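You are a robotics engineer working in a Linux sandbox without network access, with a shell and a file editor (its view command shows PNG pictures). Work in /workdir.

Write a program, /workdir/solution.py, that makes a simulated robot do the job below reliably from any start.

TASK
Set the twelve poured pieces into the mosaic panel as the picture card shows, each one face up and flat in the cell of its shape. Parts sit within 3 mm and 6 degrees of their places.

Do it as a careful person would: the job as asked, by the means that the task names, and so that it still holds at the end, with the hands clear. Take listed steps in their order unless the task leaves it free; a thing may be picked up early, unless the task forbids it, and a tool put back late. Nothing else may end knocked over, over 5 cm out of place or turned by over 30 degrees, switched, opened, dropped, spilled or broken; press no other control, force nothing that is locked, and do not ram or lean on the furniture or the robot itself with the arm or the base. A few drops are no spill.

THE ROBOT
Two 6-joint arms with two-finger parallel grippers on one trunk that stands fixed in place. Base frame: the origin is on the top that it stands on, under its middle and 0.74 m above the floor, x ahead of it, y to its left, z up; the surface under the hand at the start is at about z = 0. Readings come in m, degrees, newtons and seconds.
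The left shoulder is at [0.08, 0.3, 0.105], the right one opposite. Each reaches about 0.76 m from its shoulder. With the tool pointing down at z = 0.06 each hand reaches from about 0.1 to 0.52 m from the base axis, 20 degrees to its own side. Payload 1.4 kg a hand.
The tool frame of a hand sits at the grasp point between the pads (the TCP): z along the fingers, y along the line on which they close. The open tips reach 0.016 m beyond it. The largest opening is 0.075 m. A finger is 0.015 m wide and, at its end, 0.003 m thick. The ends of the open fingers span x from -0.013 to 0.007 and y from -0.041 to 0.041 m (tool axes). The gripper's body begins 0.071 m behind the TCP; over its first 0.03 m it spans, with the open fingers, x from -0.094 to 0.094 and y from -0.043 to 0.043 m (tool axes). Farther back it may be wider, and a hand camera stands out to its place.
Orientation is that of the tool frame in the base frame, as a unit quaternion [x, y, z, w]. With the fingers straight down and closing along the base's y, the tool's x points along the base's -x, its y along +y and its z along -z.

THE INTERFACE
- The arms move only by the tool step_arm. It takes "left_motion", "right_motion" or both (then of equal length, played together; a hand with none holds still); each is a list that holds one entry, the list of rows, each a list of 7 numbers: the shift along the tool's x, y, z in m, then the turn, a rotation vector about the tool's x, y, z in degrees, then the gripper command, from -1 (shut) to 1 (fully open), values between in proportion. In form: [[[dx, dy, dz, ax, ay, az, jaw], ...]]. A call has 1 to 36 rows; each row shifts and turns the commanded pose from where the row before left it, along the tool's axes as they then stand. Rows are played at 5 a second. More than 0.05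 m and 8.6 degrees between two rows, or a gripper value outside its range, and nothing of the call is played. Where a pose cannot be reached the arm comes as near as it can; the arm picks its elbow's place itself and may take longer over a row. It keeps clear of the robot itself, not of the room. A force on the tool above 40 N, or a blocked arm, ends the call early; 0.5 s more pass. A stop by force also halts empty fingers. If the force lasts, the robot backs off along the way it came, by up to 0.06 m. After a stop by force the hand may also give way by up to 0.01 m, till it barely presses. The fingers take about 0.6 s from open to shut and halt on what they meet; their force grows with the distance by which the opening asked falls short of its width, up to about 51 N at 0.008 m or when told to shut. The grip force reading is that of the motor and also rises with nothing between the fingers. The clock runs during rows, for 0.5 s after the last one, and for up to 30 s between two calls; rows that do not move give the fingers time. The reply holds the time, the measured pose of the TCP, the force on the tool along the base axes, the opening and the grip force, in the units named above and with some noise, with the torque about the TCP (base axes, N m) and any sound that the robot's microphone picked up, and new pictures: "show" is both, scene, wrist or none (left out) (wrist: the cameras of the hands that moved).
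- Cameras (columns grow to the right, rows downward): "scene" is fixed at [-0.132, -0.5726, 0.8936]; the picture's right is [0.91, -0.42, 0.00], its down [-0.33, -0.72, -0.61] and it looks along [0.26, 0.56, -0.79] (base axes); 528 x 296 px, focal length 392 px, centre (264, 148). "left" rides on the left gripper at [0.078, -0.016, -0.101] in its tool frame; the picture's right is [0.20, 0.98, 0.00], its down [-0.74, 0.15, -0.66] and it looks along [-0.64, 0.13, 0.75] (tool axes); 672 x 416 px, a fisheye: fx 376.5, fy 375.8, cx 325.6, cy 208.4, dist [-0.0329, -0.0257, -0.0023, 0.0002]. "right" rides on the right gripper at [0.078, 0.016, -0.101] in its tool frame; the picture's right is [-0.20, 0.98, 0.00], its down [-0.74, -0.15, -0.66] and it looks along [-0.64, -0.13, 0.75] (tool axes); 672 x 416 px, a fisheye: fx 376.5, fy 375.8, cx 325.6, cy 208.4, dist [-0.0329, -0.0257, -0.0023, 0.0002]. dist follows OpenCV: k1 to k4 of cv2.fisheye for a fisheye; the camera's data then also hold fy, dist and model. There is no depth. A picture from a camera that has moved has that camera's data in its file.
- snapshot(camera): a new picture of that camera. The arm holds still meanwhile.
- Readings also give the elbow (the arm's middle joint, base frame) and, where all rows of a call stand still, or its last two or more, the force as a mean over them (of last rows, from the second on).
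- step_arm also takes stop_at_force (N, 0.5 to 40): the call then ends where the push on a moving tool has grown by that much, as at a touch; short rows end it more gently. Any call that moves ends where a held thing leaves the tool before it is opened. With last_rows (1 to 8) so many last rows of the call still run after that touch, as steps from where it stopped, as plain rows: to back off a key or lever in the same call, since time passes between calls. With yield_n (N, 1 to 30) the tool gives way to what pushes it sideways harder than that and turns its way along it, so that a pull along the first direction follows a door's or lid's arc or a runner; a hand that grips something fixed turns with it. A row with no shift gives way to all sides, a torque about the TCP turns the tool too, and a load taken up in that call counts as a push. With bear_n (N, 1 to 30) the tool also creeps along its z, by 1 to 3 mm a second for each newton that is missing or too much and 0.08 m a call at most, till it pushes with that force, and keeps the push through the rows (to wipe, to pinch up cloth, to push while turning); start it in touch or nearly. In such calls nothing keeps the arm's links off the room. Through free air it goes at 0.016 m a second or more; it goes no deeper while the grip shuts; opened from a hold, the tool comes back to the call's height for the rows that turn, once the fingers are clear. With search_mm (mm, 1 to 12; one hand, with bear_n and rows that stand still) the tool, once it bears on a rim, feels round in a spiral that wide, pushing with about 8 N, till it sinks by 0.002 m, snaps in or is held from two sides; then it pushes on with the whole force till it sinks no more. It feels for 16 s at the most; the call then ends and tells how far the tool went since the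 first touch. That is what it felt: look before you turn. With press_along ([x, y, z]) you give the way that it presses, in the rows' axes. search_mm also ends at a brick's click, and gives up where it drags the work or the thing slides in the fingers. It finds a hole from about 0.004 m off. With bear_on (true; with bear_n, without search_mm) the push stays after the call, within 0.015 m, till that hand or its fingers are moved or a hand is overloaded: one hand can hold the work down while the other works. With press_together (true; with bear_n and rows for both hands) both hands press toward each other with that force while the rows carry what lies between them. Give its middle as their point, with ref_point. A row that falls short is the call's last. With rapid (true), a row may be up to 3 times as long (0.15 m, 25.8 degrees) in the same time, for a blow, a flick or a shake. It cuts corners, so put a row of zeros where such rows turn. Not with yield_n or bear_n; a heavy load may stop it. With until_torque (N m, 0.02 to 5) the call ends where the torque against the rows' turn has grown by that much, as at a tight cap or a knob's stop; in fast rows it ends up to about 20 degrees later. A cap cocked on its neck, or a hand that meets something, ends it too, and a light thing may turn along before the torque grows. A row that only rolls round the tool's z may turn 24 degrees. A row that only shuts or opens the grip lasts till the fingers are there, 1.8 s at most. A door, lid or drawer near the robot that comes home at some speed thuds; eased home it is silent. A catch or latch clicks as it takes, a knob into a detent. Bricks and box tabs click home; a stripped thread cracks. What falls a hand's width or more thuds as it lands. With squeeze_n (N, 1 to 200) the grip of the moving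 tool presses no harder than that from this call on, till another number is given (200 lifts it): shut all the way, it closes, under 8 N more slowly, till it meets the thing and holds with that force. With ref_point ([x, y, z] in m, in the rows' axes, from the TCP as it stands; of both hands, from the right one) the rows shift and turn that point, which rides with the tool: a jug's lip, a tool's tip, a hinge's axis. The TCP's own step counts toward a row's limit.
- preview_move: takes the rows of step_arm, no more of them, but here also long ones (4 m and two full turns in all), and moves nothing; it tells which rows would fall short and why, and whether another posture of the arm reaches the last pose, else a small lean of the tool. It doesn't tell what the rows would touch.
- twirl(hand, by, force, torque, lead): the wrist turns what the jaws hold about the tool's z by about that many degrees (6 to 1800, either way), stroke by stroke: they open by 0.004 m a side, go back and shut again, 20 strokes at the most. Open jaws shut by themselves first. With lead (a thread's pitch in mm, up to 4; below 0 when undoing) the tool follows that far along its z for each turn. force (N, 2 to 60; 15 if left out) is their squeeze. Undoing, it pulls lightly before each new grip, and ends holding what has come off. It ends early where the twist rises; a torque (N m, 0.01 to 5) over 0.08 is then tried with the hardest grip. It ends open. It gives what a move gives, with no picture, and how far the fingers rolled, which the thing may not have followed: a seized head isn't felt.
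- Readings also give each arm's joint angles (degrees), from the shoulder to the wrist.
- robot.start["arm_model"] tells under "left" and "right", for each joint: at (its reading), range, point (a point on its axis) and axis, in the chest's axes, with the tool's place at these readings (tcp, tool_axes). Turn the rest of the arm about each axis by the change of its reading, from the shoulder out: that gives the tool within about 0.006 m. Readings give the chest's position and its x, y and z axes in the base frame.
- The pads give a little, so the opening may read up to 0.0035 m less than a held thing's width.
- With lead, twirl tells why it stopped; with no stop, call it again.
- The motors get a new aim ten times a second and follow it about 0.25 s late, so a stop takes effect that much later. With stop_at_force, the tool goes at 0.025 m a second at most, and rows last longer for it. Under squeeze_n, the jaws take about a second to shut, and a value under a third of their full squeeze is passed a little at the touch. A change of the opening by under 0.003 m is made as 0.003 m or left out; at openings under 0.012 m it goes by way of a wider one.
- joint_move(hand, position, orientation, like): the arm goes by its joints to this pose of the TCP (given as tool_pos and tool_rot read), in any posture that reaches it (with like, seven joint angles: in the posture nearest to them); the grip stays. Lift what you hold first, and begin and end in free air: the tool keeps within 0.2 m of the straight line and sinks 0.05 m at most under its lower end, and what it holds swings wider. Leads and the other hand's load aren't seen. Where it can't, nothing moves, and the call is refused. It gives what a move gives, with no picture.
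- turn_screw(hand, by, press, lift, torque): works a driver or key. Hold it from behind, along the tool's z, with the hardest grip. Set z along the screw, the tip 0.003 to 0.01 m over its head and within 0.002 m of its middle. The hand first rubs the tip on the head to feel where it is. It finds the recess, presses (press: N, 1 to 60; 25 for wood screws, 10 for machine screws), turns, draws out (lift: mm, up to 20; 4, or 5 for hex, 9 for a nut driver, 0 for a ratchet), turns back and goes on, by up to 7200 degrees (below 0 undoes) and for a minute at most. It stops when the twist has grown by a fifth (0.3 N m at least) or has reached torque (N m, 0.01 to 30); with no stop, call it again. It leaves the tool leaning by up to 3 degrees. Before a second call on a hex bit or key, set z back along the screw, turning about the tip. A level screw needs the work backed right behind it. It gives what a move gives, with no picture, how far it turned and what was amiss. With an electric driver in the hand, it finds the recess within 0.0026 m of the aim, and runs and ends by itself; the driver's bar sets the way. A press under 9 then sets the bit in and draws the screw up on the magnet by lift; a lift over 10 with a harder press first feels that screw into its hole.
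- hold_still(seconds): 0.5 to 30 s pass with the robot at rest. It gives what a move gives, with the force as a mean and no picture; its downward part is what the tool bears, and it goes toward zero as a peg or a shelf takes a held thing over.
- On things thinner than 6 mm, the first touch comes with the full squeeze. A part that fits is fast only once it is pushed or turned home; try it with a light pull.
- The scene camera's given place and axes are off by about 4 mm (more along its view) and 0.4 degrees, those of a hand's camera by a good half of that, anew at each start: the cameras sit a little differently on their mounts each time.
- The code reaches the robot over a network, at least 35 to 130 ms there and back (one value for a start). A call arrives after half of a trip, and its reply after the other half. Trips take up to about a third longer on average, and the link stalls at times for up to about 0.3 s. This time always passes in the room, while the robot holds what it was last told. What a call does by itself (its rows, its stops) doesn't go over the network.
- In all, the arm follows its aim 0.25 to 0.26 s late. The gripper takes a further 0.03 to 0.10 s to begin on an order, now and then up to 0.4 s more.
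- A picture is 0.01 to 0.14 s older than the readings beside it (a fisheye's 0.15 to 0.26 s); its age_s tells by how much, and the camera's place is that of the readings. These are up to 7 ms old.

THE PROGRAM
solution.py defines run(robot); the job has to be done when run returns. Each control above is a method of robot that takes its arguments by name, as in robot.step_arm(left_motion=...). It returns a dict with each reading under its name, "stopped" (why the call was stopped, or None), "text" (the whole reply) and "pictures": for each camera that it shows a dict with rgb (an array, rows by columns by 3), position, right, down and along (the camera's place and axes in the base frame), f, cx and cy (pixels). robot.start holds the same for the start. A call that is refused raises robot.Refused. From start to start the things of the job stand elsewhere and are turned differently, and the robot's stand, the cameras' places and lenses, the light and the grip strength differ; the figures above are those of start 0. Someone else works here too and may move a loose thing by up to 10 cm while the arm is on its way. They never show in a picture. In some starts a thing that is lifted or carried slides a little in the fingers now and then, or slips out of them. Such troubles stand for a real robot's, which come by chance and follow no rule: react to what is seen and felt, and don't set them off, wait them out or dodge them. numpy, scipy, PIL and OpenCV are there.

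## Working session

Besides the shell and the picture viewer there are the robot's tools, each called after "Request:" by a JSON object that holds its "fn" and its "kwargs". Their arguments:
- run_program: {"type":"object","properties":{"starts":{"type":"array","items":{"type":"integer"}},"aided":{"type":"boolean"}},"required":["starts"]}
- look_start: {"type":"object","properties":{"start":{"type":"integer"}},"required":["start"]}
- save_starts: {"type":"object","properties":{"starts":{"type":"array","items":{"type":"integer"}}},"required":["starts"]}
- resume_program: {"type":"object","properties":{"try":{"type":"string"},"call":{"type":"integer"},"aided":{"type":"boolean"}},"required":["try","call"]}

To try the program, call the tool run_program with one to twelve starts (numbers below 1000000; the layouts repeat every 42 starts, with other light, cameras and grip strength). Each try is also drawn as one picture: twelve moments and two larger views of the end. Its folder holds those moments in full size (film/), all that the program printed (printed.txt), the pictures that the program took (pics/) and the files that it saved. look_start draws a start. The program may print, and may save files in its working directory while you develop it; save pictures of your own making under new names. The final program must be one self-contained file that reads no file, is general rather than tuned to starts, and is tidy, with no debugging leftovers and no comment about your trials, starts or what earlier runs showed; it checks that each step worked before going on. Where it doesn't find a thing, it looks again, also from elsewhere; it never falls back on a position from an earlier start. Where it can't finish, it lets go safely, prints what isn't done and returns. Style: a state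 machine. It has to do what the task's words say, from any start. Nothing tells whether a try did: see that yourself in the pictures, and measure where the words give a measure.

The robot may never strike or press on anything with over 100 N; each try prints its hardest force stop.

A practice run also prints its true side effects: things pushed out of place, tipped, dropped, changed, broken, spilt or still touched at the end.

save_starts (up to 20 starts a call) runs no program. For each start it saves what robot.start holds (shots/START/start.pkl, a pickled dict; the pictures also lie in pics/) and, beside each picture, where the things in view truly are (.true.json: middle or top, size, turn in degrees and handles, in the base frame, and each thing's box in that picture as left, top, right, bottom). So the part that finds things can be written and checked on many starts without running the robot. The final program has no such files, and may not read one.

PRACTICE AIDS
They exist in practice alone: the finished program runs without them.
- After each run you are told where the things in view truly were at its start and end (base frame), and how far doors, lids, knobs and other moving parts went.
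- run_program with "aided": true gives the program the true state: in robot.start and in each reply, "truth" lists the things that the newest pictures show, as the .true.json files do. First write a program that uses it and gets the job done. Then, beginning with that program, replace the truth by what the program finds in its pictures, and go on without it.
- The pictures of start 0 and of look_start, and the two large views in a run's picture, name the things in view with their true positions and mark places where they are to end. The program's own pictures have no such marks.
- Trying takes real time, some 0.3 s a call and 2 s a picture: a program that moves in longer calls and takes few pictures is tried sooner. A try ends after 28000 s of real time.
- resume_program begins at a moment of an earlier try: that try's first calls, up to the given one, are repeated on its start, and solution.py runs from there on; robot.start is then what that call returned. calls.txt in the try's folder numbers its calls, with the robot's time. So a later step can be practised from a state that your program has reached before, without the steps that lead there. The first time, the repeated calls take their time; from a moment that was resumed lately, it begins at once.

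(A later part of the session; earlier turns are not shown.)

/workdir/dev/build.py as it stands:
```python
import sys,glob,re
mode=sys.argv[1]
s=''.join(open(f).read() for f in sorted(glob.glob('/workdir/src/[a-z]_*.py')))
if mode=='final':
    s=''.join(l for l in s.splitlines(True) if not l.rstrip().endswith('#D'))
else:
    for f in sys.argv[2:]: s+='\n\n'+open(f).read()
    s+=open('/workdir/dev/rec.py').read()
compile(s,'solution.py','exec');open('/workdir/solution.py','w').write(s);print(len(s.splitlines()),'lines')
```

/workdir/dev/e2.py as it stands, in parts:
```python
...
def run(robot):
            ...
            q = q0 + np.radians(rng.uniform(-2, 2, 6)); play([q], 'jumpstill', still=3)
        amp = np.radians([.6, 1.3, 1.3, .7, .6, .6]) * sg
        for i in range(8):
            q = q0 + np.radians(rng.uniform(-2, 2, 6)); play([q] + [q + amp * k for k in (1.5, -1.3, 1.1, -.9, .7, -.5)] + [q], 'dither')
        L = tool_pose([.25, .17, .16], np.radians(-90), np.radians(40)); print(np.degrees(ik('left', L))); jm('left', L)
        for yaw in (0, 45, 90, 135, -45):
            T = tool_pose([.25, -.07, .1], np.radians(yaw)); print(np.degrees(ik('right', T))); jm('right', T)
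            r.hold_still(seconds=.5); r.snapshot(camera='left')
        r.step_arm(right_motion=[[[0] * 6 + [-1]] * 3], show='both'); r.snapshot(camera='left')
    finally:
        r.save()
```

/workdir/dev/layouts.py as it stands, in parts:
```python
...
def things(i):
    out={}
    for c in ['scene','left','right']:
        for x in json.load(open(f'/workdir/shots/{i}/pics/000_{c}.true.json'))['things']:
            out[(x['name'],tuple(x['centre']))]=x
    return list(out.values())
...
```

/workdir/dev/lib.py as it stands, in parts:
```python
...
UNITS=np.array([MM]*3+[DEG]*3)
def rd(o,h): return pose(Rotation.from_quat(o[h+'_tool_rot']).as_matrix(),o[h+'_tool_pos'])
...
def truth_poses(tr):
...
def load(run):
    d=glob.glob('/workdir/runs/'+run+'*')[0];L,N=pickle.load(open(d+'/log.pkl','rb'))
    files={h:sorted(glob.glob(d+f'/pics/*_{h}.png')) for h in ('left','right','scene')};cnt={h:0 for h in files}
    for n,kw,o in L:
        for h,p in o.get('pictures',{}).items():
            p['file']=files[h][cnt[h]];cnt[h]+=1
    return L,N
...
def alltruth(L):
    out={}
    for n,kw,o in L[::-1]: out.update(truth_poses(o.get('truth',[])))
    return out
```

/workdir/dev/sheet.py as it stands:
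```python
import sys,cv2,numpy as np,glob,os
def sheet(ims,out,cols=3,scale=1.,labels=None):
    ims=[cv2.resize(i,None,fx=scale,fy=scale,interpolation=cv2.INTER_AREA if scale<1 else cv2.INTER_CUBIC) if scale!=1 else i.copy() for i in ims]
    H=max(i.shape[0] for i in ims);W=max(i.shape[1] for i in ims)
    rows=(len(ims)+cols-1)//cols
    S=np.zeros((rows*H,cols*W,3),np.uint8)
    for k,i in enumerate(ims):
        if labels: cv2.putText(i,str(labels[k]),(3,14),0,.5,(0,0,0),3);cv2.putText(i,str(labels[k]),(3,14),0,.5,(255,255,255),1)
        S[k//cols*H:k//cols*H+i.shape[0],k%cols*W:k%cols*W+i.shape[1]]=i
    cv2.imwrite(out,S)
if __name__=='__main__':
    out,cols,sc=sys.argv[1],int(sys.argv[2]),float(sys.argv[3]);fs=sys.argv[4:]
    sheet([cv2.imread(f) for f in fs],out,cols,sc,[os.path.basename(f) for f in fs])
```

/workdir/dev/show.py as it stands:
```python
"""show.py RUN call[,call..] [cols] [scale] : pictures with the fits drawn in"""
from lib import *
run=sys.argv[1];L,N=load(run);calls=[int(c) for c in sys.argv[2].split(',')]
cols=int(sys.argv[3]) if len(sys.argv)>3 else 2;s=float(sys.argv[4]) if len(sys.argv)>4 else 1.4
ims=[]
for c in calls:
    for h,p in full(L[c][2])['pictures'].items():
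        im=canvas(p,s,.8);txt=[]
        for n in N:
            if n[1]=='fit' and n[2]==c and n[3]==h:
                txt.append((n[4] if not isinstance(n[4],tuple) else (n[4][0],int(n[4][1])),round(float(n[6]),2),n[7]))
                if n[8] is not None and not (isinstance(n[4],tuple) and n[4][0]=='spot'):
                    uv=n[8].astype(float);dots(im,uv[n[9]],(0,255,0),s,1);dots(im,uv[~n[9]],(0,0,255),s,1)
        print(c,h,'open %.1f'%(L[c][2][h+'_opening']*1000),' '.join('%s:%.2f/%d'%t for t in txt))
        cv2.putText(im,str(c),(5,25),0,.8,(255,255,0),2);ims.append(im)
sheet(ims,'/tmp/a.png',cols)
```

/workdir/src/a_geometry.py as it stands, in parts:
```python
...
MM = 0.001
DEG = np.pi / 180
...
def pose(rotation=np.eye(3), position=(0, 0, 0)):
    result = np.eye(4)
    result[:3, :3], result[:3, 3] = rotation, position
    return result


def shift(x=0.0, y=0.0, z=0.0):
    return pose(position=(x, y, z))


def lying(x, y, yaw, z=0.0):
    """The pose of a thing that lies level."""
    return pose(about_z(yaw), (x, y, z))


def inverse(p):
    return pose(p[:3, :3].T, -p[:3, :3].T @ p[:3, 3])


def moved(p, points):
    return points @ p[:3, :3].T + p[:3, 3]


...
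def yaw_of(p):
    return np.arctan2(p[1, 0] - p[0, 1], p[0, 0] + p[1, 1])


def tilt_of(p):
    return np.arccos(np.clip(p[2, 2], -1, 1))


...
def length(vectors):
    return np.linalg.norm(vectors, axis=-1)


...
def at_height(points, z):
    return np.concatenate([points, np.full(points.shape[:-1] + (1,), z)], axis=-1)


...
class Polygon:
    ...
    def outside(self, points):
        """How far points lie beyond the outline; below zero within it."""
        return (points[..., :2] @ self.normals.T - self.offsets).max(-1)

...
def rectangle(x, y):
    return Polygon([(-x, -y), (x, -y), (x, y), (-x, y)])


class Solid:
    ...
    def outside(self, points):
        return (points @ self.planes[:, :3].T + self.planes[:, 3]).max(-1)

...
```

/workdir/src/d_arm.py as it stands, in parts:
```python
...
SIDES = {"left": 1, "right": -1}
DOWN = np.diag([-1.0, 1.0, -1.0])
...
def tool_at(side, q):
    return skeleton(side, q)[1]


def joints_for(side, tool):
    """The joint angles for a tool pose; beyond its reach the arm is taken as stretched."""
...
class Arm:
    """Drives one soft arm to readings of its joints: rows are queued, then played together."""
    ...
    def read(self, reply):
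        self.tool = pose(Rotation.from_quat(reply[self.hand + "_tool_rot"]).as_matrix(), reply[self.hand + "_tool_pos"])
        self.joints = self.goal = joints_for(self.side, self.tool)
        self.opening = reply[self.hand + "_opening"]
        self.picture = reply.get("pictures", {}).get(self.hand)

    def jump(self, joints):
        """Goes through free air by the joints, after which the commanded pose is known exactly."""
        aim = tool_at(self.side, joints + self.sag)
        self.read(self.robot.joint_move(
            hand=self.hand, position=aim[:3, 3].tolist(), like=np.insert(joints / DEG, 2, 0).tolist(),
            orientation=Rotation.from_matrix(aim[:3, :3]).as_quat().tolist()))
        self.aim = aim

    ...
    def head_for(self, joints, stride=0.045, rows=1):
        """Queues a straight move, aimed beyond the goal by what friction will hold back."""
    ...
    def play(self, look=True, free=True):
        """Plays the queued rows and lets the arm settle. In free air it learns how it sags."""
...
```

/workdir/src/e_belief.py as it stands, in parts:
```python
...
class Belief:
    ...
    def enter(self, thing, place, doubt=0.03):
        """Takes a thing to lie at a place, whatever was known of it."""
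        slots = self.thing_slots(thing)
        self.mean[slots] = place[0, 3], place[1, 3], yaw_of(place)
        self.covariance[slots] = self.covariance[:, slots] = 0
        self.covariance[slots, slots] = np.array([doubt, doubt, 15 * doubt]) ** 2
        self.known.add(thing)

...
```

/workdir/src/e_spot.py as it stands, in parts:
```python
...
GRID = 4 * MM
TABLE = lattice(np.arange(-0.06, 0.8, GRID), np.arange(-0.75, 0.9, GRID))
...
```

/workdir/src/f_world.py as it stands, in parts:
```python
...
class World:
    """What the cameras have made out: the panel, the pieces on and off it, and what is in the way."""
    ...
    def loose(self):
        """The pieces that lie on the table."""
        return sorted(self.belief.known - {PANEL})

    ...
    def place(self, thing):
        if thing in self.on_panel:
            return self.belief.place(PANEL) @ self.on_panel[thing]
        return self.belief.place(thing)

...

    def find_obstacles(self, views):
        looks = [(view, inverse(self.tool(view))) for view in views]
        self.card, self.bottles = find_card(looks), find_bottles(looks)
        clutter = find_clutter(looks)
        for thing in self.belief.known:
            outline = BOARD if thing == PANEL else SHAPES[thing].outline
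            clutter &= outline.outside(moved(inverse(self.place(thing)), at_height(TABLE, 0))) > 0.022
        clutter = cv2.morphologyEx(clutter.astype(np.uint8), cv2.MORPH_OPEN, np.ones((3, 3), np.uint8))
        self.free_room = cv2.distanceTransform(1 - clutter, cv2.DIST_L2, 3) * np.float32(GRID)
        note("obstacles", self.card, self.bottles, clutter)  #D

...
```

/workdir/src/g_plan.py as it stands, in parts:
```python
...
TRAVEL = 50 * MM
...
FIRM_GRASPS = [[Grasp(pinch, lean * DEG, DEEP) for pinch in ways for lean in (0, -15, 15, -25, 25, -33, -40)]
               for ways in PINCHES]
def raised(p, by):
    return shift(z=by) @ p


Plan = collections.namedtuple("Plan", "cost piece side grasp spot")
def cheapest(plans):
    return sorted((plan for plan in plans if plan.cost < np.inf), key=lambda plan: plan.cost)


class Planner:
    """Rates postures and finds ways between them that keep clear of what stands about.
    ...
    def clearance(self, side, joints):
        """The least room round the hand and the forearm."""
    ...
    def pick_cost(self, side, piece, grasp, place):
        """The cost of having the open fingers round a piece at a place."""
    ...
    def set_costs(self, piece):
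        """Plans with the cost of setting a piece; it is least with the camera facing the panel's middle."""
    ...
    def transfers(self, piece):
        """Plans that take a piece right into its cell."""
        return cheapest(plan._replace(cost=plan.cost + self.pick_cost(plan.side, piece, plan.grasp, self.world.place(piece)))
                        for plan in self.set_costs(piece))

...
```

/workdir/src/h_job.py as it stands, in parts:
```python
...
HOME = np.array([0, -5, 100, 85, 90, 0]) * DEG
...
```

View /tmp/a.png

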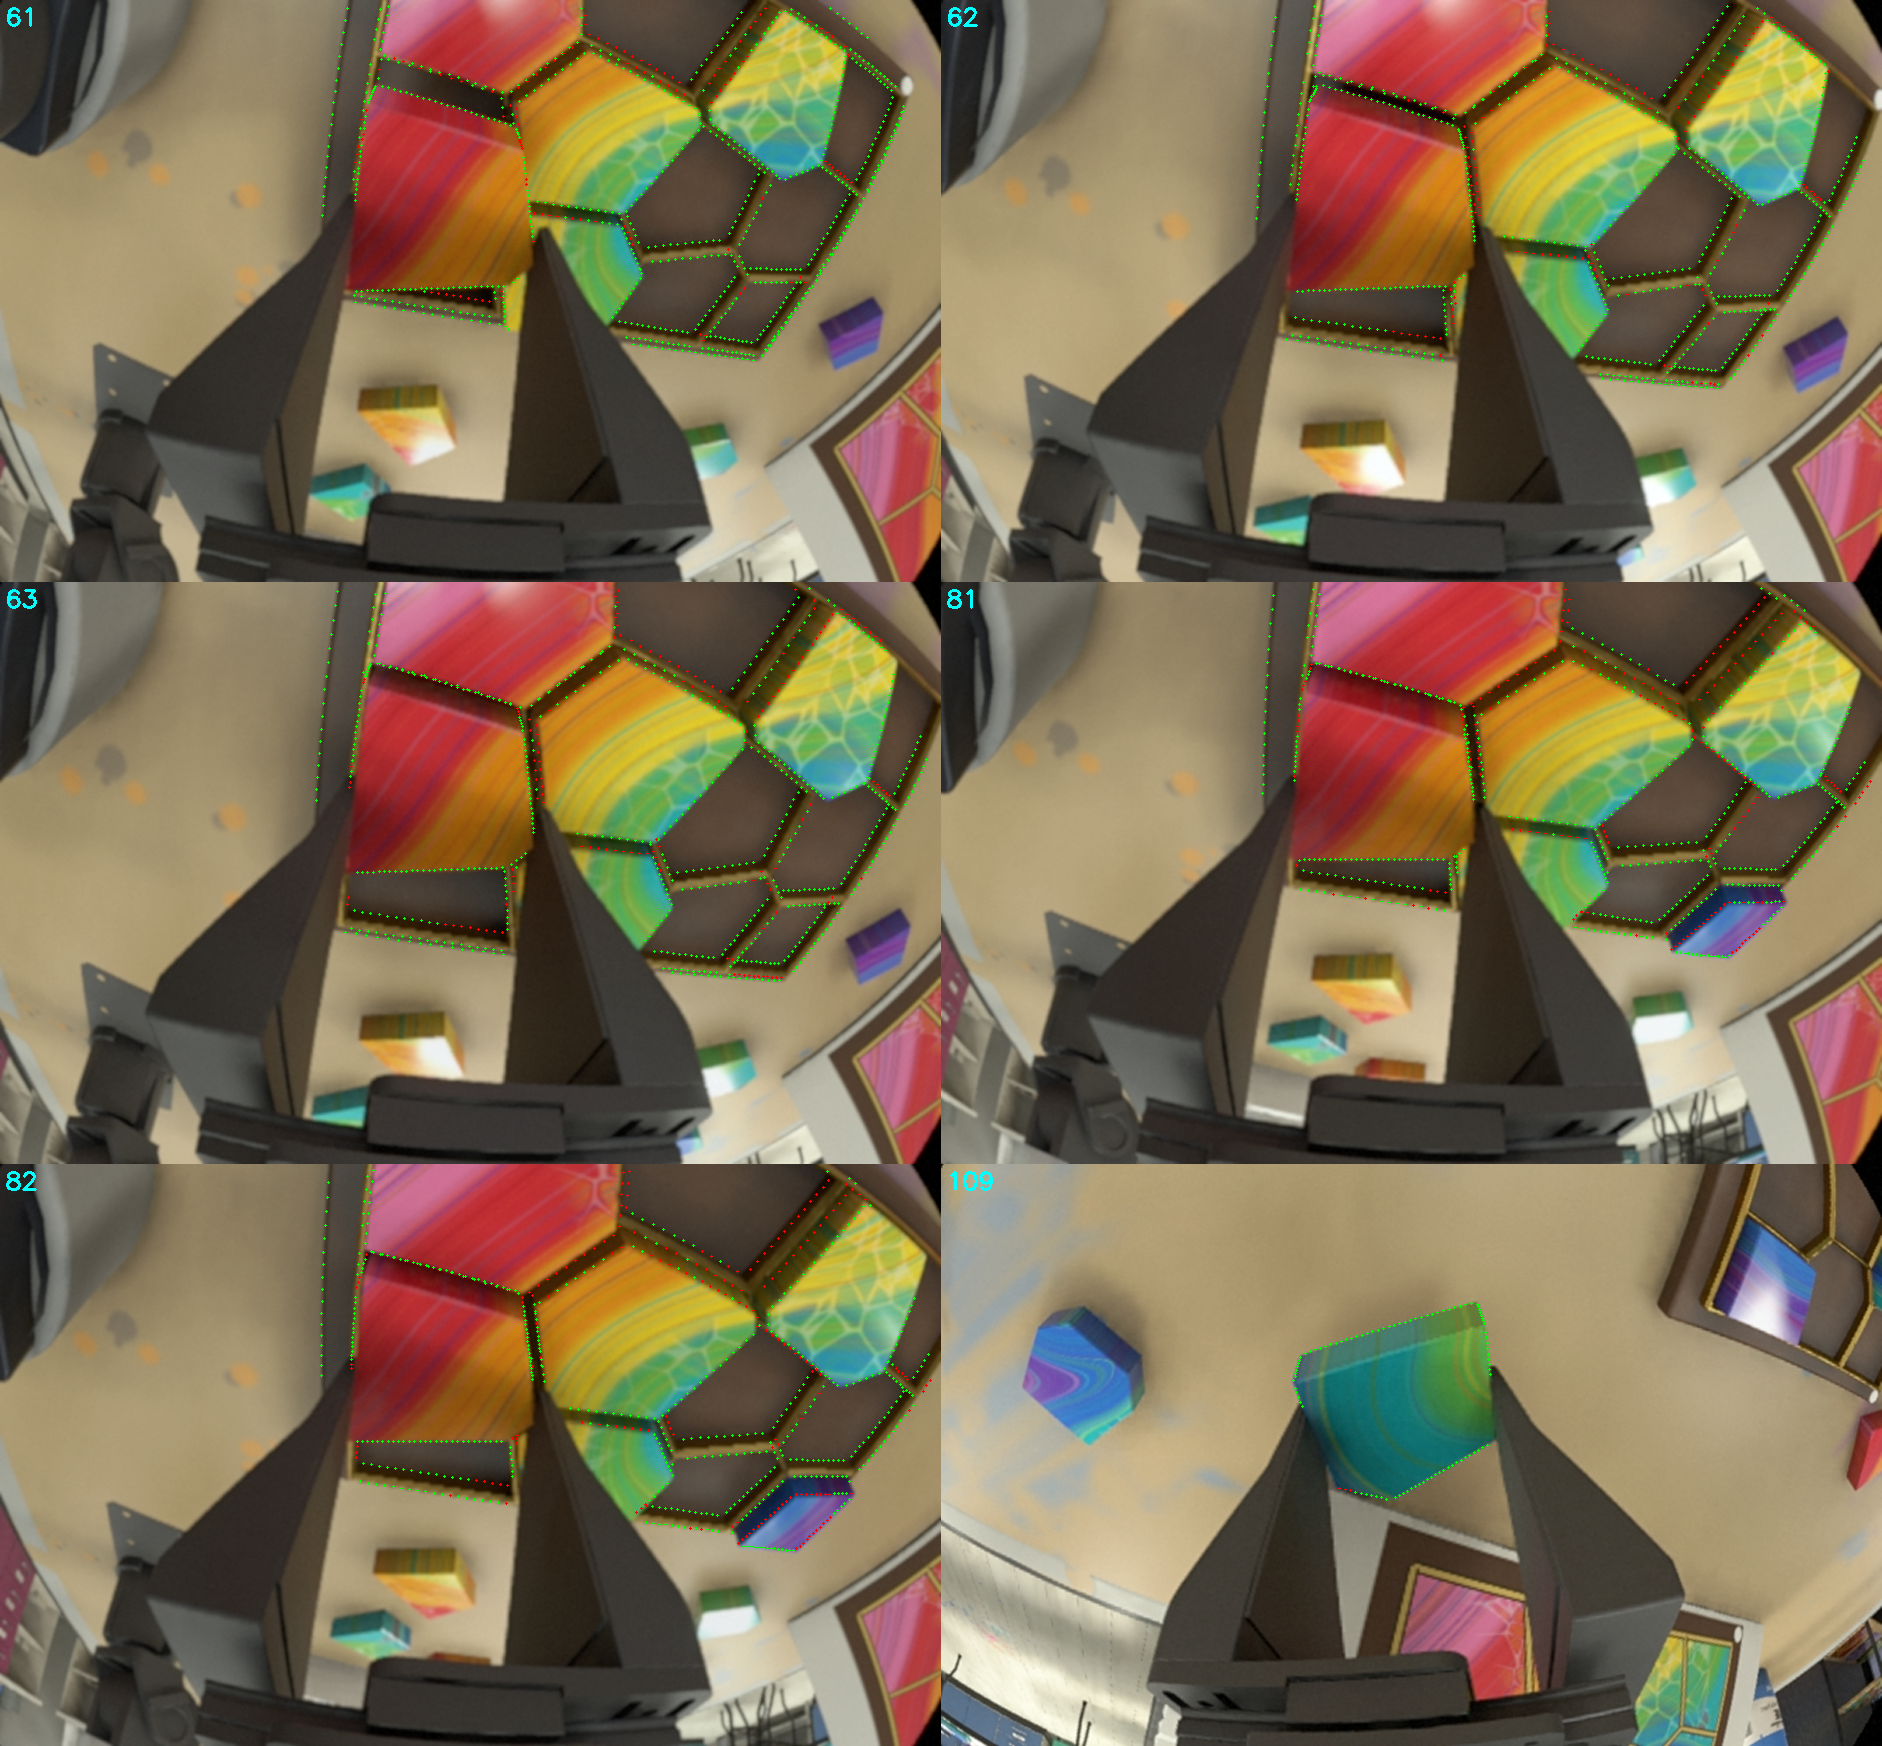

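```bash
cd /workdir/dev && cat > ctl.py <<'EOF'
from lib import *
for run in sys.argv[1:]:
    L,N=load(run);print(run)
    said=open(glob.glob('/workdir/runs/'+run+'*')[0]+'/said.txt').read().split('\n')
    kind={int(l.split()[0]):l.split()[1] for l in said if l and l[0].isdigit() and l.split()[1] in('near','in','error')}
    prev=None
    for n in N:
        if n[1]=='move' and n[0] in kind and kind[n[0]]!='error' and n[0]<92:
            c,_,h,q0,goal,aim,sag,free=n;s=SIDES[h];q=joints_for(s,rd(L[c][2],h))
            e=(tool_at(s,q)-tool_at(s,goal))[:3,3]/MM
            print(c,kind[c].ljust(4),'d',(goal-q0)/DEG,'aim-q',(aim-q)/DEG,'err',(q-goal)/DEG,e.round(1))
EOF
python ctl.py 011_start0
```

```text
011_start0
24 near d [ 0.58  1.67  3.29 -4.93  0.13  0.6 ] aim-q [ 0.02  0.17  0.26 -0.39  0.15  0.01] err [ 0.01 -0.01 -0.03  0.18  0.06  0.09] [-0.3  0.6  0.2]
25 in   d [ 0.2   0.54  0.48 -1.    0.19  0.35] aim-q [ 0.3   0.15  0.37 -0.5   0.61  0.13] err [-0.11  0.02 -0.12  0.19 -0.15  0.2 ] [-0.1  0.4  0.3]
26 near d [ 0.86  1.05 -2.08  2.22  1.22  0.59] aim-q [ 0.1   0.27 -0.38  0.48  0.46  0.17] err [ 0.09 -0.1   0.19 -0.26  0.    0.17] [-0.3 -0.4 -0.3]
27 in   d [-0.7  -0.39  1.26 -1.14 -1.   -1.11] aim-q [-0.28 -0.43  0.06 -0.09 -0.21 -0.3 ] err [ 0.11  0.    0.07 -0.08  0.07 -0.01] [-0.3 -0.3 -0.3]
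28 near d [-0.5  -0.57 -0.48  0.62 -0.24 -0.06] aim-q [-0.01 -0.58 -0.1   0.26 -0.37  0.06] err [-0.16  0.15 -0.21  0.12  0.23 -0.25] [1.5 0.7 0.2]
29 in   d [ 0.14 -0.01  1.11 -1.23 -0.25  0.24] aim-q [-0.31 -0.49  0.37  0.03 -0.07 -0.3 ] err [ 0.24  0.   -0.12 -0.07  0.12  0.14] [-0.1 -1.5  0.6]
30 near d [ 0.09 -0.38 -0.41  0.85  0.05  0.22] aim-q [ 0.02 -0.59 -0.26  0.4   0.18  0.31] err [ 0.2   0.07  0.08 -0.09 -0.01  0.07] [-0.9 -0.8 -0.7]
31 in   d [-0.24  0.18  0.6  -0.88 -0.12 -0.24] aim-q [-0.18 -0.36  0.26 -0.09  0.01 -0.43] err [-0.02 -0.17 -0.05  0.1   0.04  0.23] [0.  0.3 1.2]
38 near d [ 0.33  1.57  3.12 -4.65  0.2   0.52] aim-q [-0.16  0.31 -0.15  0.08  0.08 -0.37] err [-0.09  0.08  0.01  0.04  0.01  0.19] [ 0.1  0.5 -0.4]
39 in   d [ 0.26  0.33  0.63 -1.03  0.17  0.03] aim-q [ 0.06  0.11  0.2  -0.24  0.46  0.03] err [-0.1   0.23 -0.35  0.33 -0.1  -0.19] [ 0.5 -0.1  0.4]
40 near d [ 0.28  1.56 -2.42  2.48  0.2  -0.31] aim-q [ 0.06  0.07 -0.22  0.51  0.23 -0.2 ] err [-0.1   0.28 -0.37  0.13  0.13 -0.32] [ 1.6 -0.6  0.2]
41 near d [-0.26 -2.36  2.45 -1.78 -0.49  0.5 ] aim-q [-0.38 -0.44 -0.09  0.24 -0.39 -0.04] err [ 0.1  -0.05  0.16 -0.22  0.08  0.25] [-0.4 -0.3 -0.5]
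42 in   d [-0.24  0.09  0.75 -1.16 -0.15  0.06] aim-q [-0.28 -0.32  0.12  0.24 -0.14 -0.45] err [-0.06 -0.13 -0.15  0.1   0.06 -0.03] [ 0.7 -0.2  1.2]
50 near d [ 0.51  0.73  4.97 -5.54 -0.63  0.26] aim-q [ 0.09  0.45 -0.36  0.18 -0.11 -0.18] err [-0.41 -0.    0.24 -0.08  0.01 -0.03] [ 1.8  2.2 -1. ]
51 in   d [ 0.18  0.25  0.68 -1.15 -0.29 -0.01] aim-q [ 0.06  0.15  0.51 -0.61 -0.64  0.03] err [ 0.03  0.3  -0.77  0.76  0.2  -0.23] [0.5 0.1 1.3]
52 near d [ 0.14 -0.56 -0.07  0.37 -0.2   0.27] aim-q [ 0.13 -0.47 -0.25  0.36 -0.33  0.26] err [-0.04  0.26 -0.38  0.33 -0.12 -0.17] [ 0.1 -0.1  0.1]
53 in   d [ 0.02  0.13  0.88 -1.07  0.11  0.17] aim-q [-0.    0.34 -0.18  0.19  0.05 -0.11] err [-0.01 -0.05  0.15 -0.24  0.17  0.29] [ 0.7 -0.1 -0.5]
60 near d [-0.12  0.93  3.79 -5.36 -0.39  0.08] aim-q [ 0.   -0.3   0.35 -0.27  0.06  0.02] err [ 0.16  0.29 -0.03  0.24  0.18 -0.04] [-0.8  0.7 -1.3]
61 in   d [-0.15 -0.01  1.01 -1.56 -0.3   0.22] aim-q [-0.06 -0.45  0.52 -0.4  -0.2   0.09] err [-0.02 -0.09 -0.18  0.23  0.01  0.18] [0.1 0.  1.3]
62 near d [ 0.71  2.83 -4.1   4.    1.27  0.38] aim-q [ 0.19  0.32 -0.52  0.8   0.3   0.08] err [ 0.03 -0.5   0.42 -0.43  0.11  0.19] [0. 0. 1.]
63 in   d [-0.54 -0.5   1.64 -1.43 -1.26 -1.17] aim-q [ 0.03 -0.33  0.03  0.13 -0.07 -0.31] err [-0.13 -0.21  0.05 -0.04 -0.18 -0.08] [0.3 0.1 0.8]
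64 near d [ 0.14  0.31 -1.28  1.08  0.49  0.7 ] aim-q [ 0.01  0.39 -0.76  0.82  0.15  0.2 ] err [ 0.19 -0.28  0.41 -0.19  0.2  -0.05] [-0.9  0.6 -0. ]
65 in   d [-0.55 -0.55  1.68 -1.79 -1.08 -0.63] aim-q [ 0.01 -0.09 -0.21  0.1  -0.05 -0.05] err [-0.23 -0.29  0.04  0.23 -0.01 -0.31] [0.8 1.5 1.5]
66 near d [ 0.22  0.26 -1.1   0.87  0.35  0.74] aim-q [ 0.15  0.29 -0.39  0.41  0.24  0.04] err [-0.07 -0.01 -0.21  0.33 -0.01  0.14] [0.  0.5 1. ]
67 in   d [-0.15 -0.48  1.86 -1.98 -0.62 -0.79] aim-q [-0.21 -0.67  0.56 -0.15 -0.16 -0.24] err [ 0.03  0.29 -0.59  0.29  0.1  -0.2 ] [ 1.1 -1.4  0.8]
76 near d [-0.01  1.56  3.15 -4.65 -0.32 -0.26] aim-q [ 0.13  0.39  0.07 -0.02 -0.14  0.15] err [ 0.09 -0.06  0.05  0.01  0.16 -0.07] [-0.1  0.2  0.2]
77 in   d [-0.23  0.14  0.89 -1.25 -0.56 -0.41] aim-q [-0.14  0.1   0.21 -0.15 -0.45 -0.16] err [ 0.15  0.26 -0.12  0.13  0.04  0.01] [-0.7 -0.2 -0.9]
78 near d [ 0.09  2.38 -3.97  3.84  0.62  0.53] aim-q [ 0.02  0.15 -0.08  0.4   0.23 -0.09] err [ 0.27  0.21 -0.27  0.12 -0.04  0.47] [-1.6 -1.4 -0.1]
79 in   d [-0.21 -0.39  1.16 -0.93  0.19 -0.18] aim-q [-0.21 -0.59  0.48 -0.07  0.07 -0.3 ] err [ 0.05  0.16 -0.23 -0.02  0.15 -0.14] [ 0.7 -0.9 -0.1]
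91 near d [-0.07  0.77  5.29 -5.67  0.07  0.11] aim-q [-0.1   0.27  0.25 -0.13 -0.08 -0.13] err [ 0.27  0.04 -0.01  0.02 -0.08  0.23] [-1.7 -1.3 -0.2]
```

```bash
cd /workdir/dev && cat > t.py <<'EOF'
from lib import *
L,N=load('011_start0')
for c in range(118,129):
    n,kw,o=L[c];print(c,n,o['text'][:260].replace('\n',' | ') if c in(118,123,124,125) else '',len(kw.get('right_motion',[[]])[0]))
    print('   ',o['right_joint angles'],o['right_tool_pos'])
for n in N:
    if n[1]=='move' and n[0] in(122,123): print(n[0],n[3]/DEG,n[4]/DEG,n[5]/DEG)
    if n[1]=='update' and 121<n[0]<131: print(n[0],n[2],n[3],n[4]/UNITS,round(n[5]))
    if n[1]=='obstacles': print(n[2][:2,3],yaw_of(n[2])/DEG,n[3])
L,N=load('011_start37');print(alltruth(L)['card'][:2,3],[ (t['name'],t['centre']) for n,kw,o in L[:18] for t in o.get('truth',[]) if 'bottle' in t['name']][:3])
for n in N:
    if n[1]=='obstacles': print(n[2][:2,3],yaw_of(n[2])/DEG,n[3])
EOF
python t.py; python show.py 011_start0 122,126,127,128,168 3 .8
```

```text
118 step_arm time_s: 291.2 | left_tool_pos: [0.225, 0.4147, 0.1647] | left_tool_rot: [-0.305, 0.952, 0.0, 0.002] | left_ft_force: [-0.1, 0.5, -0.1] | left_mean force: [0.31, -0.09, 0.02] | left_torque: [0.0, -0.01, 0.01] | left_opening: 0.0571 | left_grip_force: 0.0 | left_joint angles: [ 8
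    [44.3, 36.9, 0.0, 67.4, 68.8, 83.4, -46.5] [0.3766, -0.0088, 0.0693]
119 preview_move  27
122 right open 49.3 held:1.00/99
126 right open 49.4 held:1.00/98 find panel:0.29/753 find panel:0.54/584 2:1.00/127
128 right open 55.5 find panel:0.31/954 find panel:0.64/407 ('spot', 4):0.99/134 4:0.99/134 2:1.00/127Traceback (most recent call last):
  File "/workdir/dev/t.py", line 5, in <module>
    print('   ',o['right_joint angles'],o['right_tool_pos'])
                ~^^^^^^^^^^^^^^^^^^^^^^
KeyError: 'right_joint angles'
```

View /tmp/a.png

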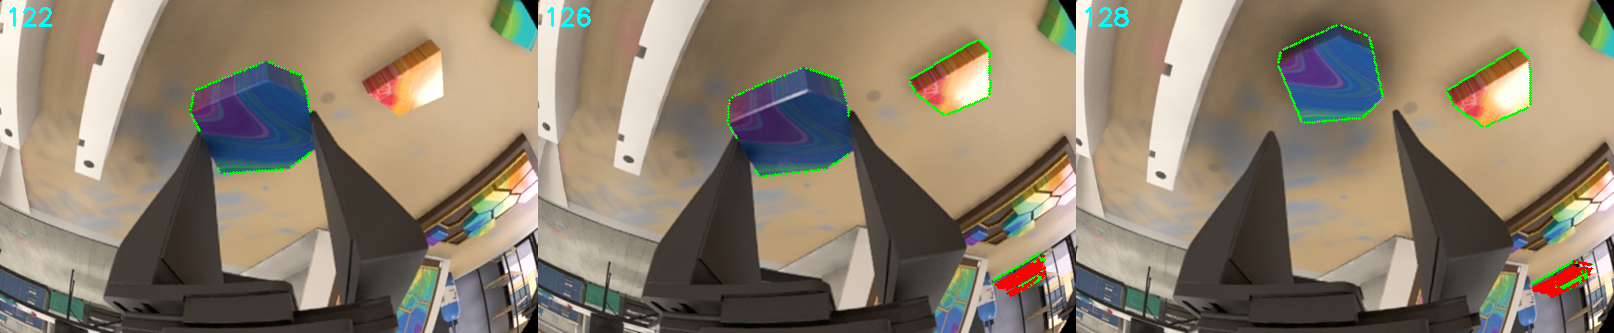

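```bash
cd /workdir/dev && sed -i "s/print('   ',o\['right_joint angles'\],o\['right_tool_pos'\])/print('   ',o.get('right_joint angles'),o.get('right_tool_pos'))/; s/o\['text'\]\[:260\]/o['text'][-300:]/; s/if c in(118,123,124,125)/if c in(119,123,124,125)/" t.py && python t.py
```

```text
118 step_arm  8
    [44.3, 36.9, 0.0, 67.4, 68.8, 83.4, -46.5] [0.3766, -0.0088, 0.0693]
119 preview_move every row is in reach 27
    None None
120 step_arm  15
    [-8.3, -3.2, 0.0, 120.3, 57.1, 83.4, -55.2] [0.3049, -0.3526, 0.0655]
121 step_arm  6
    [-7.1, -0.6, 0.0, 127.1, 48.4, 83.8, -52.7] [0.3014, -0.3471, 0.0274]
122 step_arm  9
    [-7.3, -4.0, 0.0, 118.0, 61.1, 83.6, -52.7] [0.2999, -0.3471, 0.0789]
123 step_arm t_grip_force: 51.0 | right_joint angles: [66.8, 71.3, 0.0, 14.2, 83.4, 105.2, 72.7] | right_elbow: [0.1659, -0.0522, 0.1901] | right joints allow a turn about the tool's z of: [0.0, 0.0] | chest position: [0.0001, -0.0002, 0.1051] | chest axes: [[1.0, 0.0, 0.0001], [0.0, 1.0, 0.0001], [-0.0001, -0.0001, 1.0]] 19
    [66.8, 71.3, 0.0, 14.2, 83.4, 105.2, 72.7] [0.2771, 0.1992, 0.0252]
124 step_arm ng: 0.0494 | right_grip_force: 51.3 | right_joint angles: [67.8, 68.7, 0.0, 18.4, 86.1, 104.2, 73.8] | right_elbow: [0.1599, -0.054, 0.201] | right joints allow a turn about the tool's z of: [40.0, 0.0] | chest position: [0.0001, -0.0002, 0.1051] | chest axes: [[1.0, 0.0, 0.0], [0.0, 1.0, 0.0], [0.0, 0.0, 1.0]] 6
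    [67.8, 68.7, 0.0, 18.4, 86.1, 104.2, 73.8] [0.2578, 0.1855, 0.0277]
125 joint_move .2, 1.9, 0.8] | right_torque: [-0.08, -0.06, -0.03] | right_opening: 0.0494 | right_grip_force: 50.9 | right_joint angles: [67.6, 67.6, 0.0, 20.3, 84.6, 104.3, 73.7] | right_elbow: [0.161, -0.056, 0.2059] | chest position: [0.0001, -0.0002, 0.1051] | chest axes: [[1.0, 0.0, 0.0], [0.0, 1.0, 0.0], [0.0, 0.0, 1.0]] 0
    [67.6, 67.6, 0.0, 20.3, 84.6, 104.3, 73.7] [0.2606, 0.1865, 0.0291]
126 step_arm  23
    [-7.7, -4.0, 0.0, 118.6, 59.3, 83.3, -53.5] [0.3047, -0.3488, 0.0762]
127 step_arm  6
    [-7.0, -1.6, 0.0, 126.8, 49.5, 83.8, -52.4] [0.2992, -0.3461, 0.0322]
128 step_arm  12
    [-7.0, -3.9, 0.0, 120.8, 57.4, 83.8, -52.6] [0.3013, -0.3467, 0.0663]
[0.46 0.04] -91.14591559026165 [array([0.55, 0.42])]
122 [ -7.1   -0.62 127.02  48.4   83.84 -52.6 ] [ -7.25  -3.99 118.35  60.36  83.71 -52.76] [ -7.37  -4.46 118.25  60.58  83.29 -52.91]
123 [ -7.31  -4.03 118.04  61.07  83.58 -52.71] [ 68.05  78.27  13.93  84.6  101.76  73.86] [ 68.27  78.49  14.02  84.38 102.02  74.22]
126 -1 2 [-2.39  1.   -1.27 -0.7   0.41 -0.19] 3
128 -1 4 [ 1.35 -0.61  0.21  0.79 -0.05  1.39] 1
128 -1 2 [-0.52  0.35 -0.11 -0.18  0.07  0.3 ] 1
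[0.63 0.34] []
[0.53 0.34] -87.7081688194767 [array([0.64, 0.71])]
```

```bash
cd /workdir/dev && cat > t.py <<'EOF'
from lib import *
import layouts
for run in ('011_start0','011_start2','011_start15','011_start37'):
    L,N=load(run)
    print(run,[(n[0],round(float(n[6]),2),n[7],round(float(length(n[5][:3,3])),2)) for n in N if n[1]=='fit' and n[4]=='find panel' and n[6]>.62])
    print('  panel fits', [(n[0],round(float(n[6]),2),n[7]) for n in N if n[1]=='fit' and n[4]==12 and n[6]<.68])
    print('  surprises',[(n[0],int(n[3]),round(n[5])) for n in N if n[1]=='update' and n[5]>50])
L,N=load('011_start37');T=alltruth(L[:19]);w=World()
for k in range(13): w.belief.enter(k,T[k])
for n in N:
    if n[1]=='obstacles': w.card,w.bottles=n[2],n[3]
p=Planner(w)
for k in (6,11):
    R=[]
    for g in FIRM_GRASPS[k]:
        tool=w.place(k)@g.tool;q=[joints_for(1,raised(tool,b)) for b in (0,TRAVEL)]
        R.append((min(map(slack,q))/DEG,p.clearance(1,q[0])/MM,g.cost,tilt_of(tool@pose(DOWN))/DEG,q[0]/DEG))
    print(k,len(R))
    for r in sorted(R,key=lambda r:-r[0])[:6]: print('  slack %.1f room %.0f cost %.1f lean %.0f'%r[:4],r[4])
EOF
python t.py
```

```text
011_start0 [(18, 0.95, 1042, 0.27), (106, 0.62, 237, 0.32), (120, 0.77, 528, 1.16), (128, 0.64, 407, 1.15), (135, 0.83, 658, 0.17)]
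  panel fits []
  surprises [(170, 9, 88), (170, 9, 84)]
011_start2 [(18, 0.85, 1026, 0.42)]
  panel fits [(85, 0.68, 488)]
  surprises []
011_start15 [(18, 0.84, 1048, 0.43), (182, 0.69, 721, 0.6)]
  panel fits [(193, 0.67, 313)]
  surprises []
011_start37 [(18, 0.97, 931, 0.25)]
  panel fits []
  surprises [(75, 2, 86)]
6 266
  slack 3.0 room -21 cost 9.2 lean 40 [-31.09  57.78  48.87  33.39  88.01  -2.37]
  slack 0.1 room -20 cost 10.1 lean 40 [-29.49  59.47  45.59  35.42  96.73   8.09]
  slack -3.3 room -17 cost 10.1 lean 40 [-32.58  60.81  42.89  37.49  79.43 -12.85]
  slack -7.5 room -24 cost 1.0 lean 0 [-27.87  76.39  13.76  89.85  90.   -39.02]
  slack -7.5 room -23 cost 2.1 lean 15 [-30.55  74.83  13.76  80.09  80.09 -40.71]
  slack -7.5 room -27 cost 4.2 lean 25 [-32.51  74.5   13.76  73.09  73.04 -40.86]
11 182
  slack 9.2 room -4 cost 11.0 lean 40 [ 27.08  52.75  57.88  31.31 103.37  16.45]
  slack 2.7 room -11 cost 10.4 lean 40 [ 21.05  57.79  48.51  35.62  76.71 -16.35]
  slack 2.3 room -2 cost 9.1 lean 40 [ 27.12  57.84  48.16  37.24 107.04  21.42]
  slack -3.4 room -2 cost 10.1 lean 40 [ 27.84  60.33  43.11  41.68 110.97  27.18]
  slack -7.5 room -20 cost 1.0 lean 0 [21.31 75.98 13.76 90.26 90.   35.43]
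  slack -7.5 room -30 cost 2.1 lean 15 [23.86 74.29 13.76 80.03 99.16 37.02]
```

```bash
cd /workdir/dev && cat > cover.py <<'EOF'
from lib import *
import layouts
def world(i):
    th=layouts.things(i);T=truth_poses(th);w=World()
    for k in T:
        if k!='card': w.belief.enter(k,T[k])
    if 'card' in T: w.card=T['card']@shift(y=-0.0965)
    w.bottles=[np.array(t['centre'][:2]) for t in th if 'bottle' in t['name']]
    cl=np.zeros(TABLE.shape[:2],bool)
    for t in th:
        if not any(s in t['name'] for s in('piece','panel')):
            cl|=rectangle(t['size'][0]/2,t['size'][1]/2).outside(moved(inverse(lying(*t['centre'][:2],t['yaw']*DEG)),at_height(TABLE,0)))<0.004
    w.free_room=cv2.distanceTransform(1-cl.astype(np.uint8),cv2.DIST_L2,3)*np.float32(GRID)
    return w
if __name__=='__main__':
  for i in (map(int,sys.argv[1:]) if len(sys.argv)>1 else range(42)):
    w=world(i);p=Planner(w);out=[]
    for k in w.loose():
        t=p.transfers(k)
        if not t or t[0].cost>7:
            picks=cheapest(Plan(0.5*g.cost+p.pick_cost(s,k,g,w.place(k)),k,s,g,None) for s in (1,-1) for g in FIRM_GRASPS[k])
            if not picks or picks[0].cost>6: out.append('%d@(%.2f,%.2f) %s'%(k,*w.place(k)[:2,3],'%.1f'%picks[0].cost if picks else 'NONE'))
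        if not p.set_costs(k): out.append('%d NOSET'%k)
    print(i,len(w.loose()),'card',None if w.card is None else w.card[:2,3],len(w.bottles),out,flush=True)
EOF
python cover.py
```

```text
0 12 card None 1 []
1 12 card None 2 []
2 12 card None 1 []
3 12 card None 1 []
4 11 card [0.49 0.09] 1 []
5 12 card None 1 []
6 12 card None 1 []
7 12 card [0.49 0.12] 0 []
8 11 card [ 0.5  -0.08] 2 ['1@(0.59,0.22) 6.9']
9 12 card None 2 []
10 12 card None 1 []
11 11 card [0.54 0.13] 0 []
12 12 card None 1 []
13 12 card None 1 []
14 12 card None 0 []
15 12 card None 1 []
16 12 card None 0 []
17 12 card None 1 []
18 12 card None 1 []
19 12 card None 2 []
20 12 card [0.52 0.18] 0 []
21 12 card None 1 []
22 12 card None 1 []
23 10 card [0.5  0.04] 2 []
24 12 card None 0 []
25 12 card None 1 []
26 11 card None 2 []
27 10 card [0.52 0.03] 2 []
28 12 card None 1 []
29 12 card None 0 []
30 12 card [0.48 0.22] 0 []
31 12 card [0.51 0.15] 0 []
32 12 card None 1 []
33 11 card [0.55 0.09] 0 []
34 12 card None 2 []
35 12 card None 1 []
36 12 card None 1 []
37 12 card None 0 ['6@(0.60,0.62) 7.9', '11@(0.62,0.06) NONE']
38 11 card None 2 []
39 12 card [ 0.55 -0.14] 2 ['1@(0.59,0.13) NONE']
40 11 card [0.55 0.14] 0 []
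41 12 card [0.49 0.13] 0 []
```

```bash
cd /workdir && cat > dev/e6.py <<'EOF'
def run(robot):
    arm=Arm(robot,'left');arm.jump(HOME);rng=np.random.default_rng(1);F=Arm.FRICTION
    def go(aims,hold=2):
        P=[arm.aim]+[tool_at(1,a) for a in aims];P+=[P[-1]]*hold
        o=robot.step_arm(left_motion=[list(map(arm.row,P,P[1:]))],show='none');arm.aim=P[-1];arm.read(o)
    for x,y,yaw in ((0.3,0.05,-0.6),(0.25,0.2,0.5)):
        base=lying(x,y,yaw,0.1)@pose(DOWN)
        for law in 'ABCDE':
            arm.head_for(joints_for(1,raised(base,0.015)));arm.play(look=False)
            arm.head_for(joints_for(1,base));arm.play(look=False);E=[]
            for k in range(14):
                T=shift(*rng.normal(0,0.6*MM,3))@base;g=joints_for(1,T);q=arm.joints;a=joints_for(1,arm.aim);d=g-q
                if law=='A': arm.head_for(g,rows=2);arm.play(look=False)
                if law=='B':
                    h=np.clip(d/(0.04*DEG),-1,1);u=a-q-arm.sag
                    go([g+arm.sag+np.where(np.abs(d)<0.03*DEG,u,np.where(u*h>0.5*F,u,0.7*F*h))])
                if law=='C':
                    go([g+arm.sag+F*s*m for m in (2,1.6,1.3,1.0,0.7,0.4) for s in (1,1,-1,-1)]+[g+arm.sag]);arm.sag+=0.5*(g-arm.joints)
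                if law=='D':
                    go([a+1.0*d])
                if law=='E':
                    go([g+arm.sag+F*s*m for m in np.linspace(3.5,0.5,12) for s in (1,-1)]+[g+arm.sag]);arm.sag+=0.5*(g-arm.joints)
                E.append(np.r_[(arm.tool-T)[:3,3]/MM,(arm.joints-g)/DEG])
            print(law,np.sqrt((np.array(E)[2:]**2).mean(0)).round(2))
        q=arm.joints;arm.read(robot.hold_still(seconds=5));print('creep',(arm.joints-q)/DEG)
    # slow ramp per joint: the friction loop
    a=joints_for(1,arm.aim)
    for k in list(range(0,16))+list(range(16,-1,-1)):
        go([a+0.1*k*DEG*np.array([1,1,1,-1,1,1])],1)
EOF
python dev/build.py dev dev/e6.py
```

```text
1770 lines
```

Request:
{"fn": "run_program", "kwargs": {"starts": [0,15]}}

```text
start 0: the program ran to its end; ended at 515 s after 196 calls; force stops 0; side effects: none; picture: runs/012_start0/film.png
truly, at the start (base frame, m): mosaic panel middle [0.289, 0.038, 0.011], turned -175.0 degrees; poured mosaic piece middle [0.081, -0.079, 0.008], turned 34.0 degrees; poured mosaic piece middle [0.161, 0.439, 0.008], turned 46.0 degrees; poured mosaic piece middle [0.25, -0.247, 0.008], turned -15.0 degrees; poured mosaic piece middle [0.32, 0.196, 0.008], turned 156.0 degrees; poured mosaic piece middle [0.301, -0.345, 0.008], turned 134.0 degrees; poured mosaic piece middle [0.056, 0.153, 0.008], turned 133.0 degrees; poured mosaic piece middle [0.393, 0.407, 0.008], turned -129.0 degrees; poured mosaic piece middle [0.195, 0.213, 0.008], turned 170.0 degrees; poured mosaic piece middle [0.423, -0.294, 0.008], turned 97.0 degrees; poured mosaic piece middle [0.131, -0.215, 0.008], turned -58.0 degrees; poured mosaic piece middle [0.28, 0.306, 0.008], turned 102.0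 degrees; poured mosaic piece middle [0.22, -0.16, 0.008], turned 10.0 degrees; paint bottle middle [0.54, 0.41, 0.093], turned -100.0 degrees; grooved mold wall middle [0.28, -0.42, 0.02], turned -180.0 degrees; grooved mold wall middle [0.28, -0.495, 0.02], turned -180.0 degrees
truly, at the end (base frame, m): mosaic panel middle [0.289, 0.038, 0.011], turned -175.0 degrees; poured mosaic piece middle [0.081, -0.079, 0.008], turned 34.0 degrees; poured mosaic piece middle [0.161, 0.439, 0.008], turned 46.0 degrees; poured mosaic piece middle [0.25, -0.247, 0.008], turned -15.0 degrees; poured mosaic piece middle [0.32, 0.196, 0.008], turned 156.0 degrees; poured mosaic piece middle [0.301, -0.345, 0.008], turned 134.0 degrees; poured mosaic piece middle [0.056, 0.153, 0.008], turned 133.0 degrees; poured mosaic piece middle [0.393, 0.407, 0.008], turned -129.0 degrees; poured mosaic piece middle [0.195, 0.213, 0.008], turned 170.0 degrees; poured mosaic piece middle [0.423, -0.294, 0.008], turned 97.0 degrees; poured mosaic piece middle [0.131, -0.215, 0.008], turned -58.0 degrees; poured mosaic piece middle [0.28, 0.306, 0.008], turned 102.0 degrees; poured mosaic piece middle [0.22, -0.16, 0.008], turned 10.0 degrees; grooved mold wall middle [0.28, -0.42, 0.02], turned -180.0 degrees; grooved mold wall middle [0.28, -0.495, 0.02], turned -180.0 degrees; picture card middle [0.546, 0.046, 0.133], turned -90.0 degrees
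A [0.77 0.48 0.88 0.09 0.19 0.36 0.27 0.13 0.12]
B [0.91 0.64 0.65 0.08 0.19 0.21 0.13 0.18 0.2 ]
C [0.82 0.64 0.91 0.08 0.17 0.31 0.21 0.11 0.12]
D [0.57 0.5  0.88 0.08 0.16 0.2  0.14 0.09 0.12]
E [0.69 0.52 0.86 0.07 0.14 0.23 0.16 0.12 0.2 ]
creep [ 0.   -0.   -0.02  0.02  0.    0.  ]
A [0.5  0.49 0.4  0.15 0.25 0.17 0.11 0.18 0.2 ]
B [0.89 0.71 0.62 0.17 0.18 0.21 0.16 0.13 0.3 ]
C [0.61 0.47 0.59 0.15 0.13 0.18 0.12 0.11 0.12]
D [0.5  0.44 0.87 0.13 0.28 0.18 0.17 0.13 0.16]
E [0.68 0.44 0.47 0.1  0.15 0.14 0.08 0.07 0.13]
creep [-0.01  0.02 -0.04  0.02 -0.   -0.01]
{} cpu 2 MB 101
[]

start 15: the program ran to its end; ended at 515 s after 196 calls; force stops 0; side effects: none; picture: runs/012_start15/film.png
truly, at the start (base frame, m): mosaic panel middle [0.221, 0.033, 0.011], turned -163.0 degrees; poured mosaic piece middle [0.223, -0.249, 0.008], turned -30.0 degrees; poured mosaic piece middle [0.377, 0.367, 0.008], turned 122.0 degrees; poured mosaic piece middle [0.219, -0.148, 0.008], turned -37.0 degrees; poured mosaic piece middle [0.281, 0.368, 0.008], turned 89.0 degrees; poured mosaic piece middle [0.486, -0.215, 0.008], turned 155.0 degrees; poured mosaic piece middle [0.143, 0.223, 0.008], turned -120.0 degrees; poured mosaic piece middle [0.427, 0.13, 0.008], turned -66.0 degrees; poured mosaic piece middle [0.311, 0.202, 0.008], turned -39.0 degrees; poured mosaic piece middle [0.413, 0.027, 0.008], turned -32.0 degrees; poured mosaic piece middle [0.408, -0.098, 0.008], turned 135.0 degrees; poured mosaic piece middle [0.273, 0.465, 0.008], turned -56.0 degrees; poured mosaic piece middle [0.305, -0.282, 0.008], turned -178.0 degrees; grooved mold wall middle [0.33, -0.37, 0.02], turned -180.0 degrees; grooved mold wall middle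 [0.33, -0.445, 0.02], turned -180.0 degrees; paint bottle middle [0.59, 0.46, 0.093], turned -100.0 degrees
truly, at the end (base frame, m): mosaic panel middle [0.221, 0.033, 0.011], turned -163.0 degrees; poured mosaic piece middle [0.223, -0.249, 0.008], turned -30.0 degrees; poured mosaic piece middle [0.377, 0.367, 0.008], turned 122.0 degrees; poured mosaic piece middle [0.219, -0.148, 0.008], turned -37.0 degrees; poured mosaic piece middle [0.281, 0.368, 0.008], turned 89.0 degrees; poured mosaic piece middle [0.486, -0.215, 0.008], turned 155.0 degrees; poured mosaic piece middle [0.143, 0.223, 0.008], turned -120.0 degrees; poured mosaic piece middle [0.427, 0.13, 0.008], turned -66.0 degrees; poured mosaic piece middle [0.311, 0.202, 0.008], turned -39.0 degrees; poured mosaic piece middle [0.413, 0.027, 0.008], turned -32.0 degrees; poured mosaic piece middle [0.408, -0.098, 0.008], turned 135.0 degrees; poured mosaic piece middle [0.273, 0.465, 0.008], turned -56.0 degrees; poured mosaic piece middle [0.305, -0.282, 0.008], turned -178.0 degrees; grooved mold wall middle [0.33, -0.37, 0.02], turned -180.0 degrees; grooved mold wall middle [0.33, -0.445, 0.02], turned -180.0 degrees; round mold core middle [0.42, -0.59, 0.009], turned -90.0 degrees
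A [0.66 1.16 0.4  0.13 0.12 0.21 0.21 0.15 0.15]
B [0.51 0.53 0.77 0.05 0.15 0.28 0.22 0.14 0.13]
C [0.44 0.48 0.62 0.07 0.11 0.19 0.14 0.06 0.14]
D [0.39 0.4  0.78 0.09 0.12 0.17 0.17 0.15 0.15]
E [0.44 0.58 0.5  0.07 0.1  0.2  0.16 0.07 0.12]
creep [ 0.04  0.14 -0.16  0.17  0.05 -0.07]
A [0.51 0.6  0.29 0.12 0.14 0.1  0.15 0.08 0.16]
B [0.55 0.32 0.65 0.13 0.15 0.18 0.09 0.16 0.23]
C [0.41 0.41 0.47 0.09 0.07 0.12 0.08 0.07 0.12]
D [0.62 0.58 0.76 0.12 0.22 0.15 0.1  0.12 0.23]
E [0.36 0.37 0.4  0.1  0.14 0.13 0.12 0.1  0.16]
creep [-0.01 -0.03  0.05 -0.02  0.   -0.01]
{} cpu 2 MB 101
[]
```

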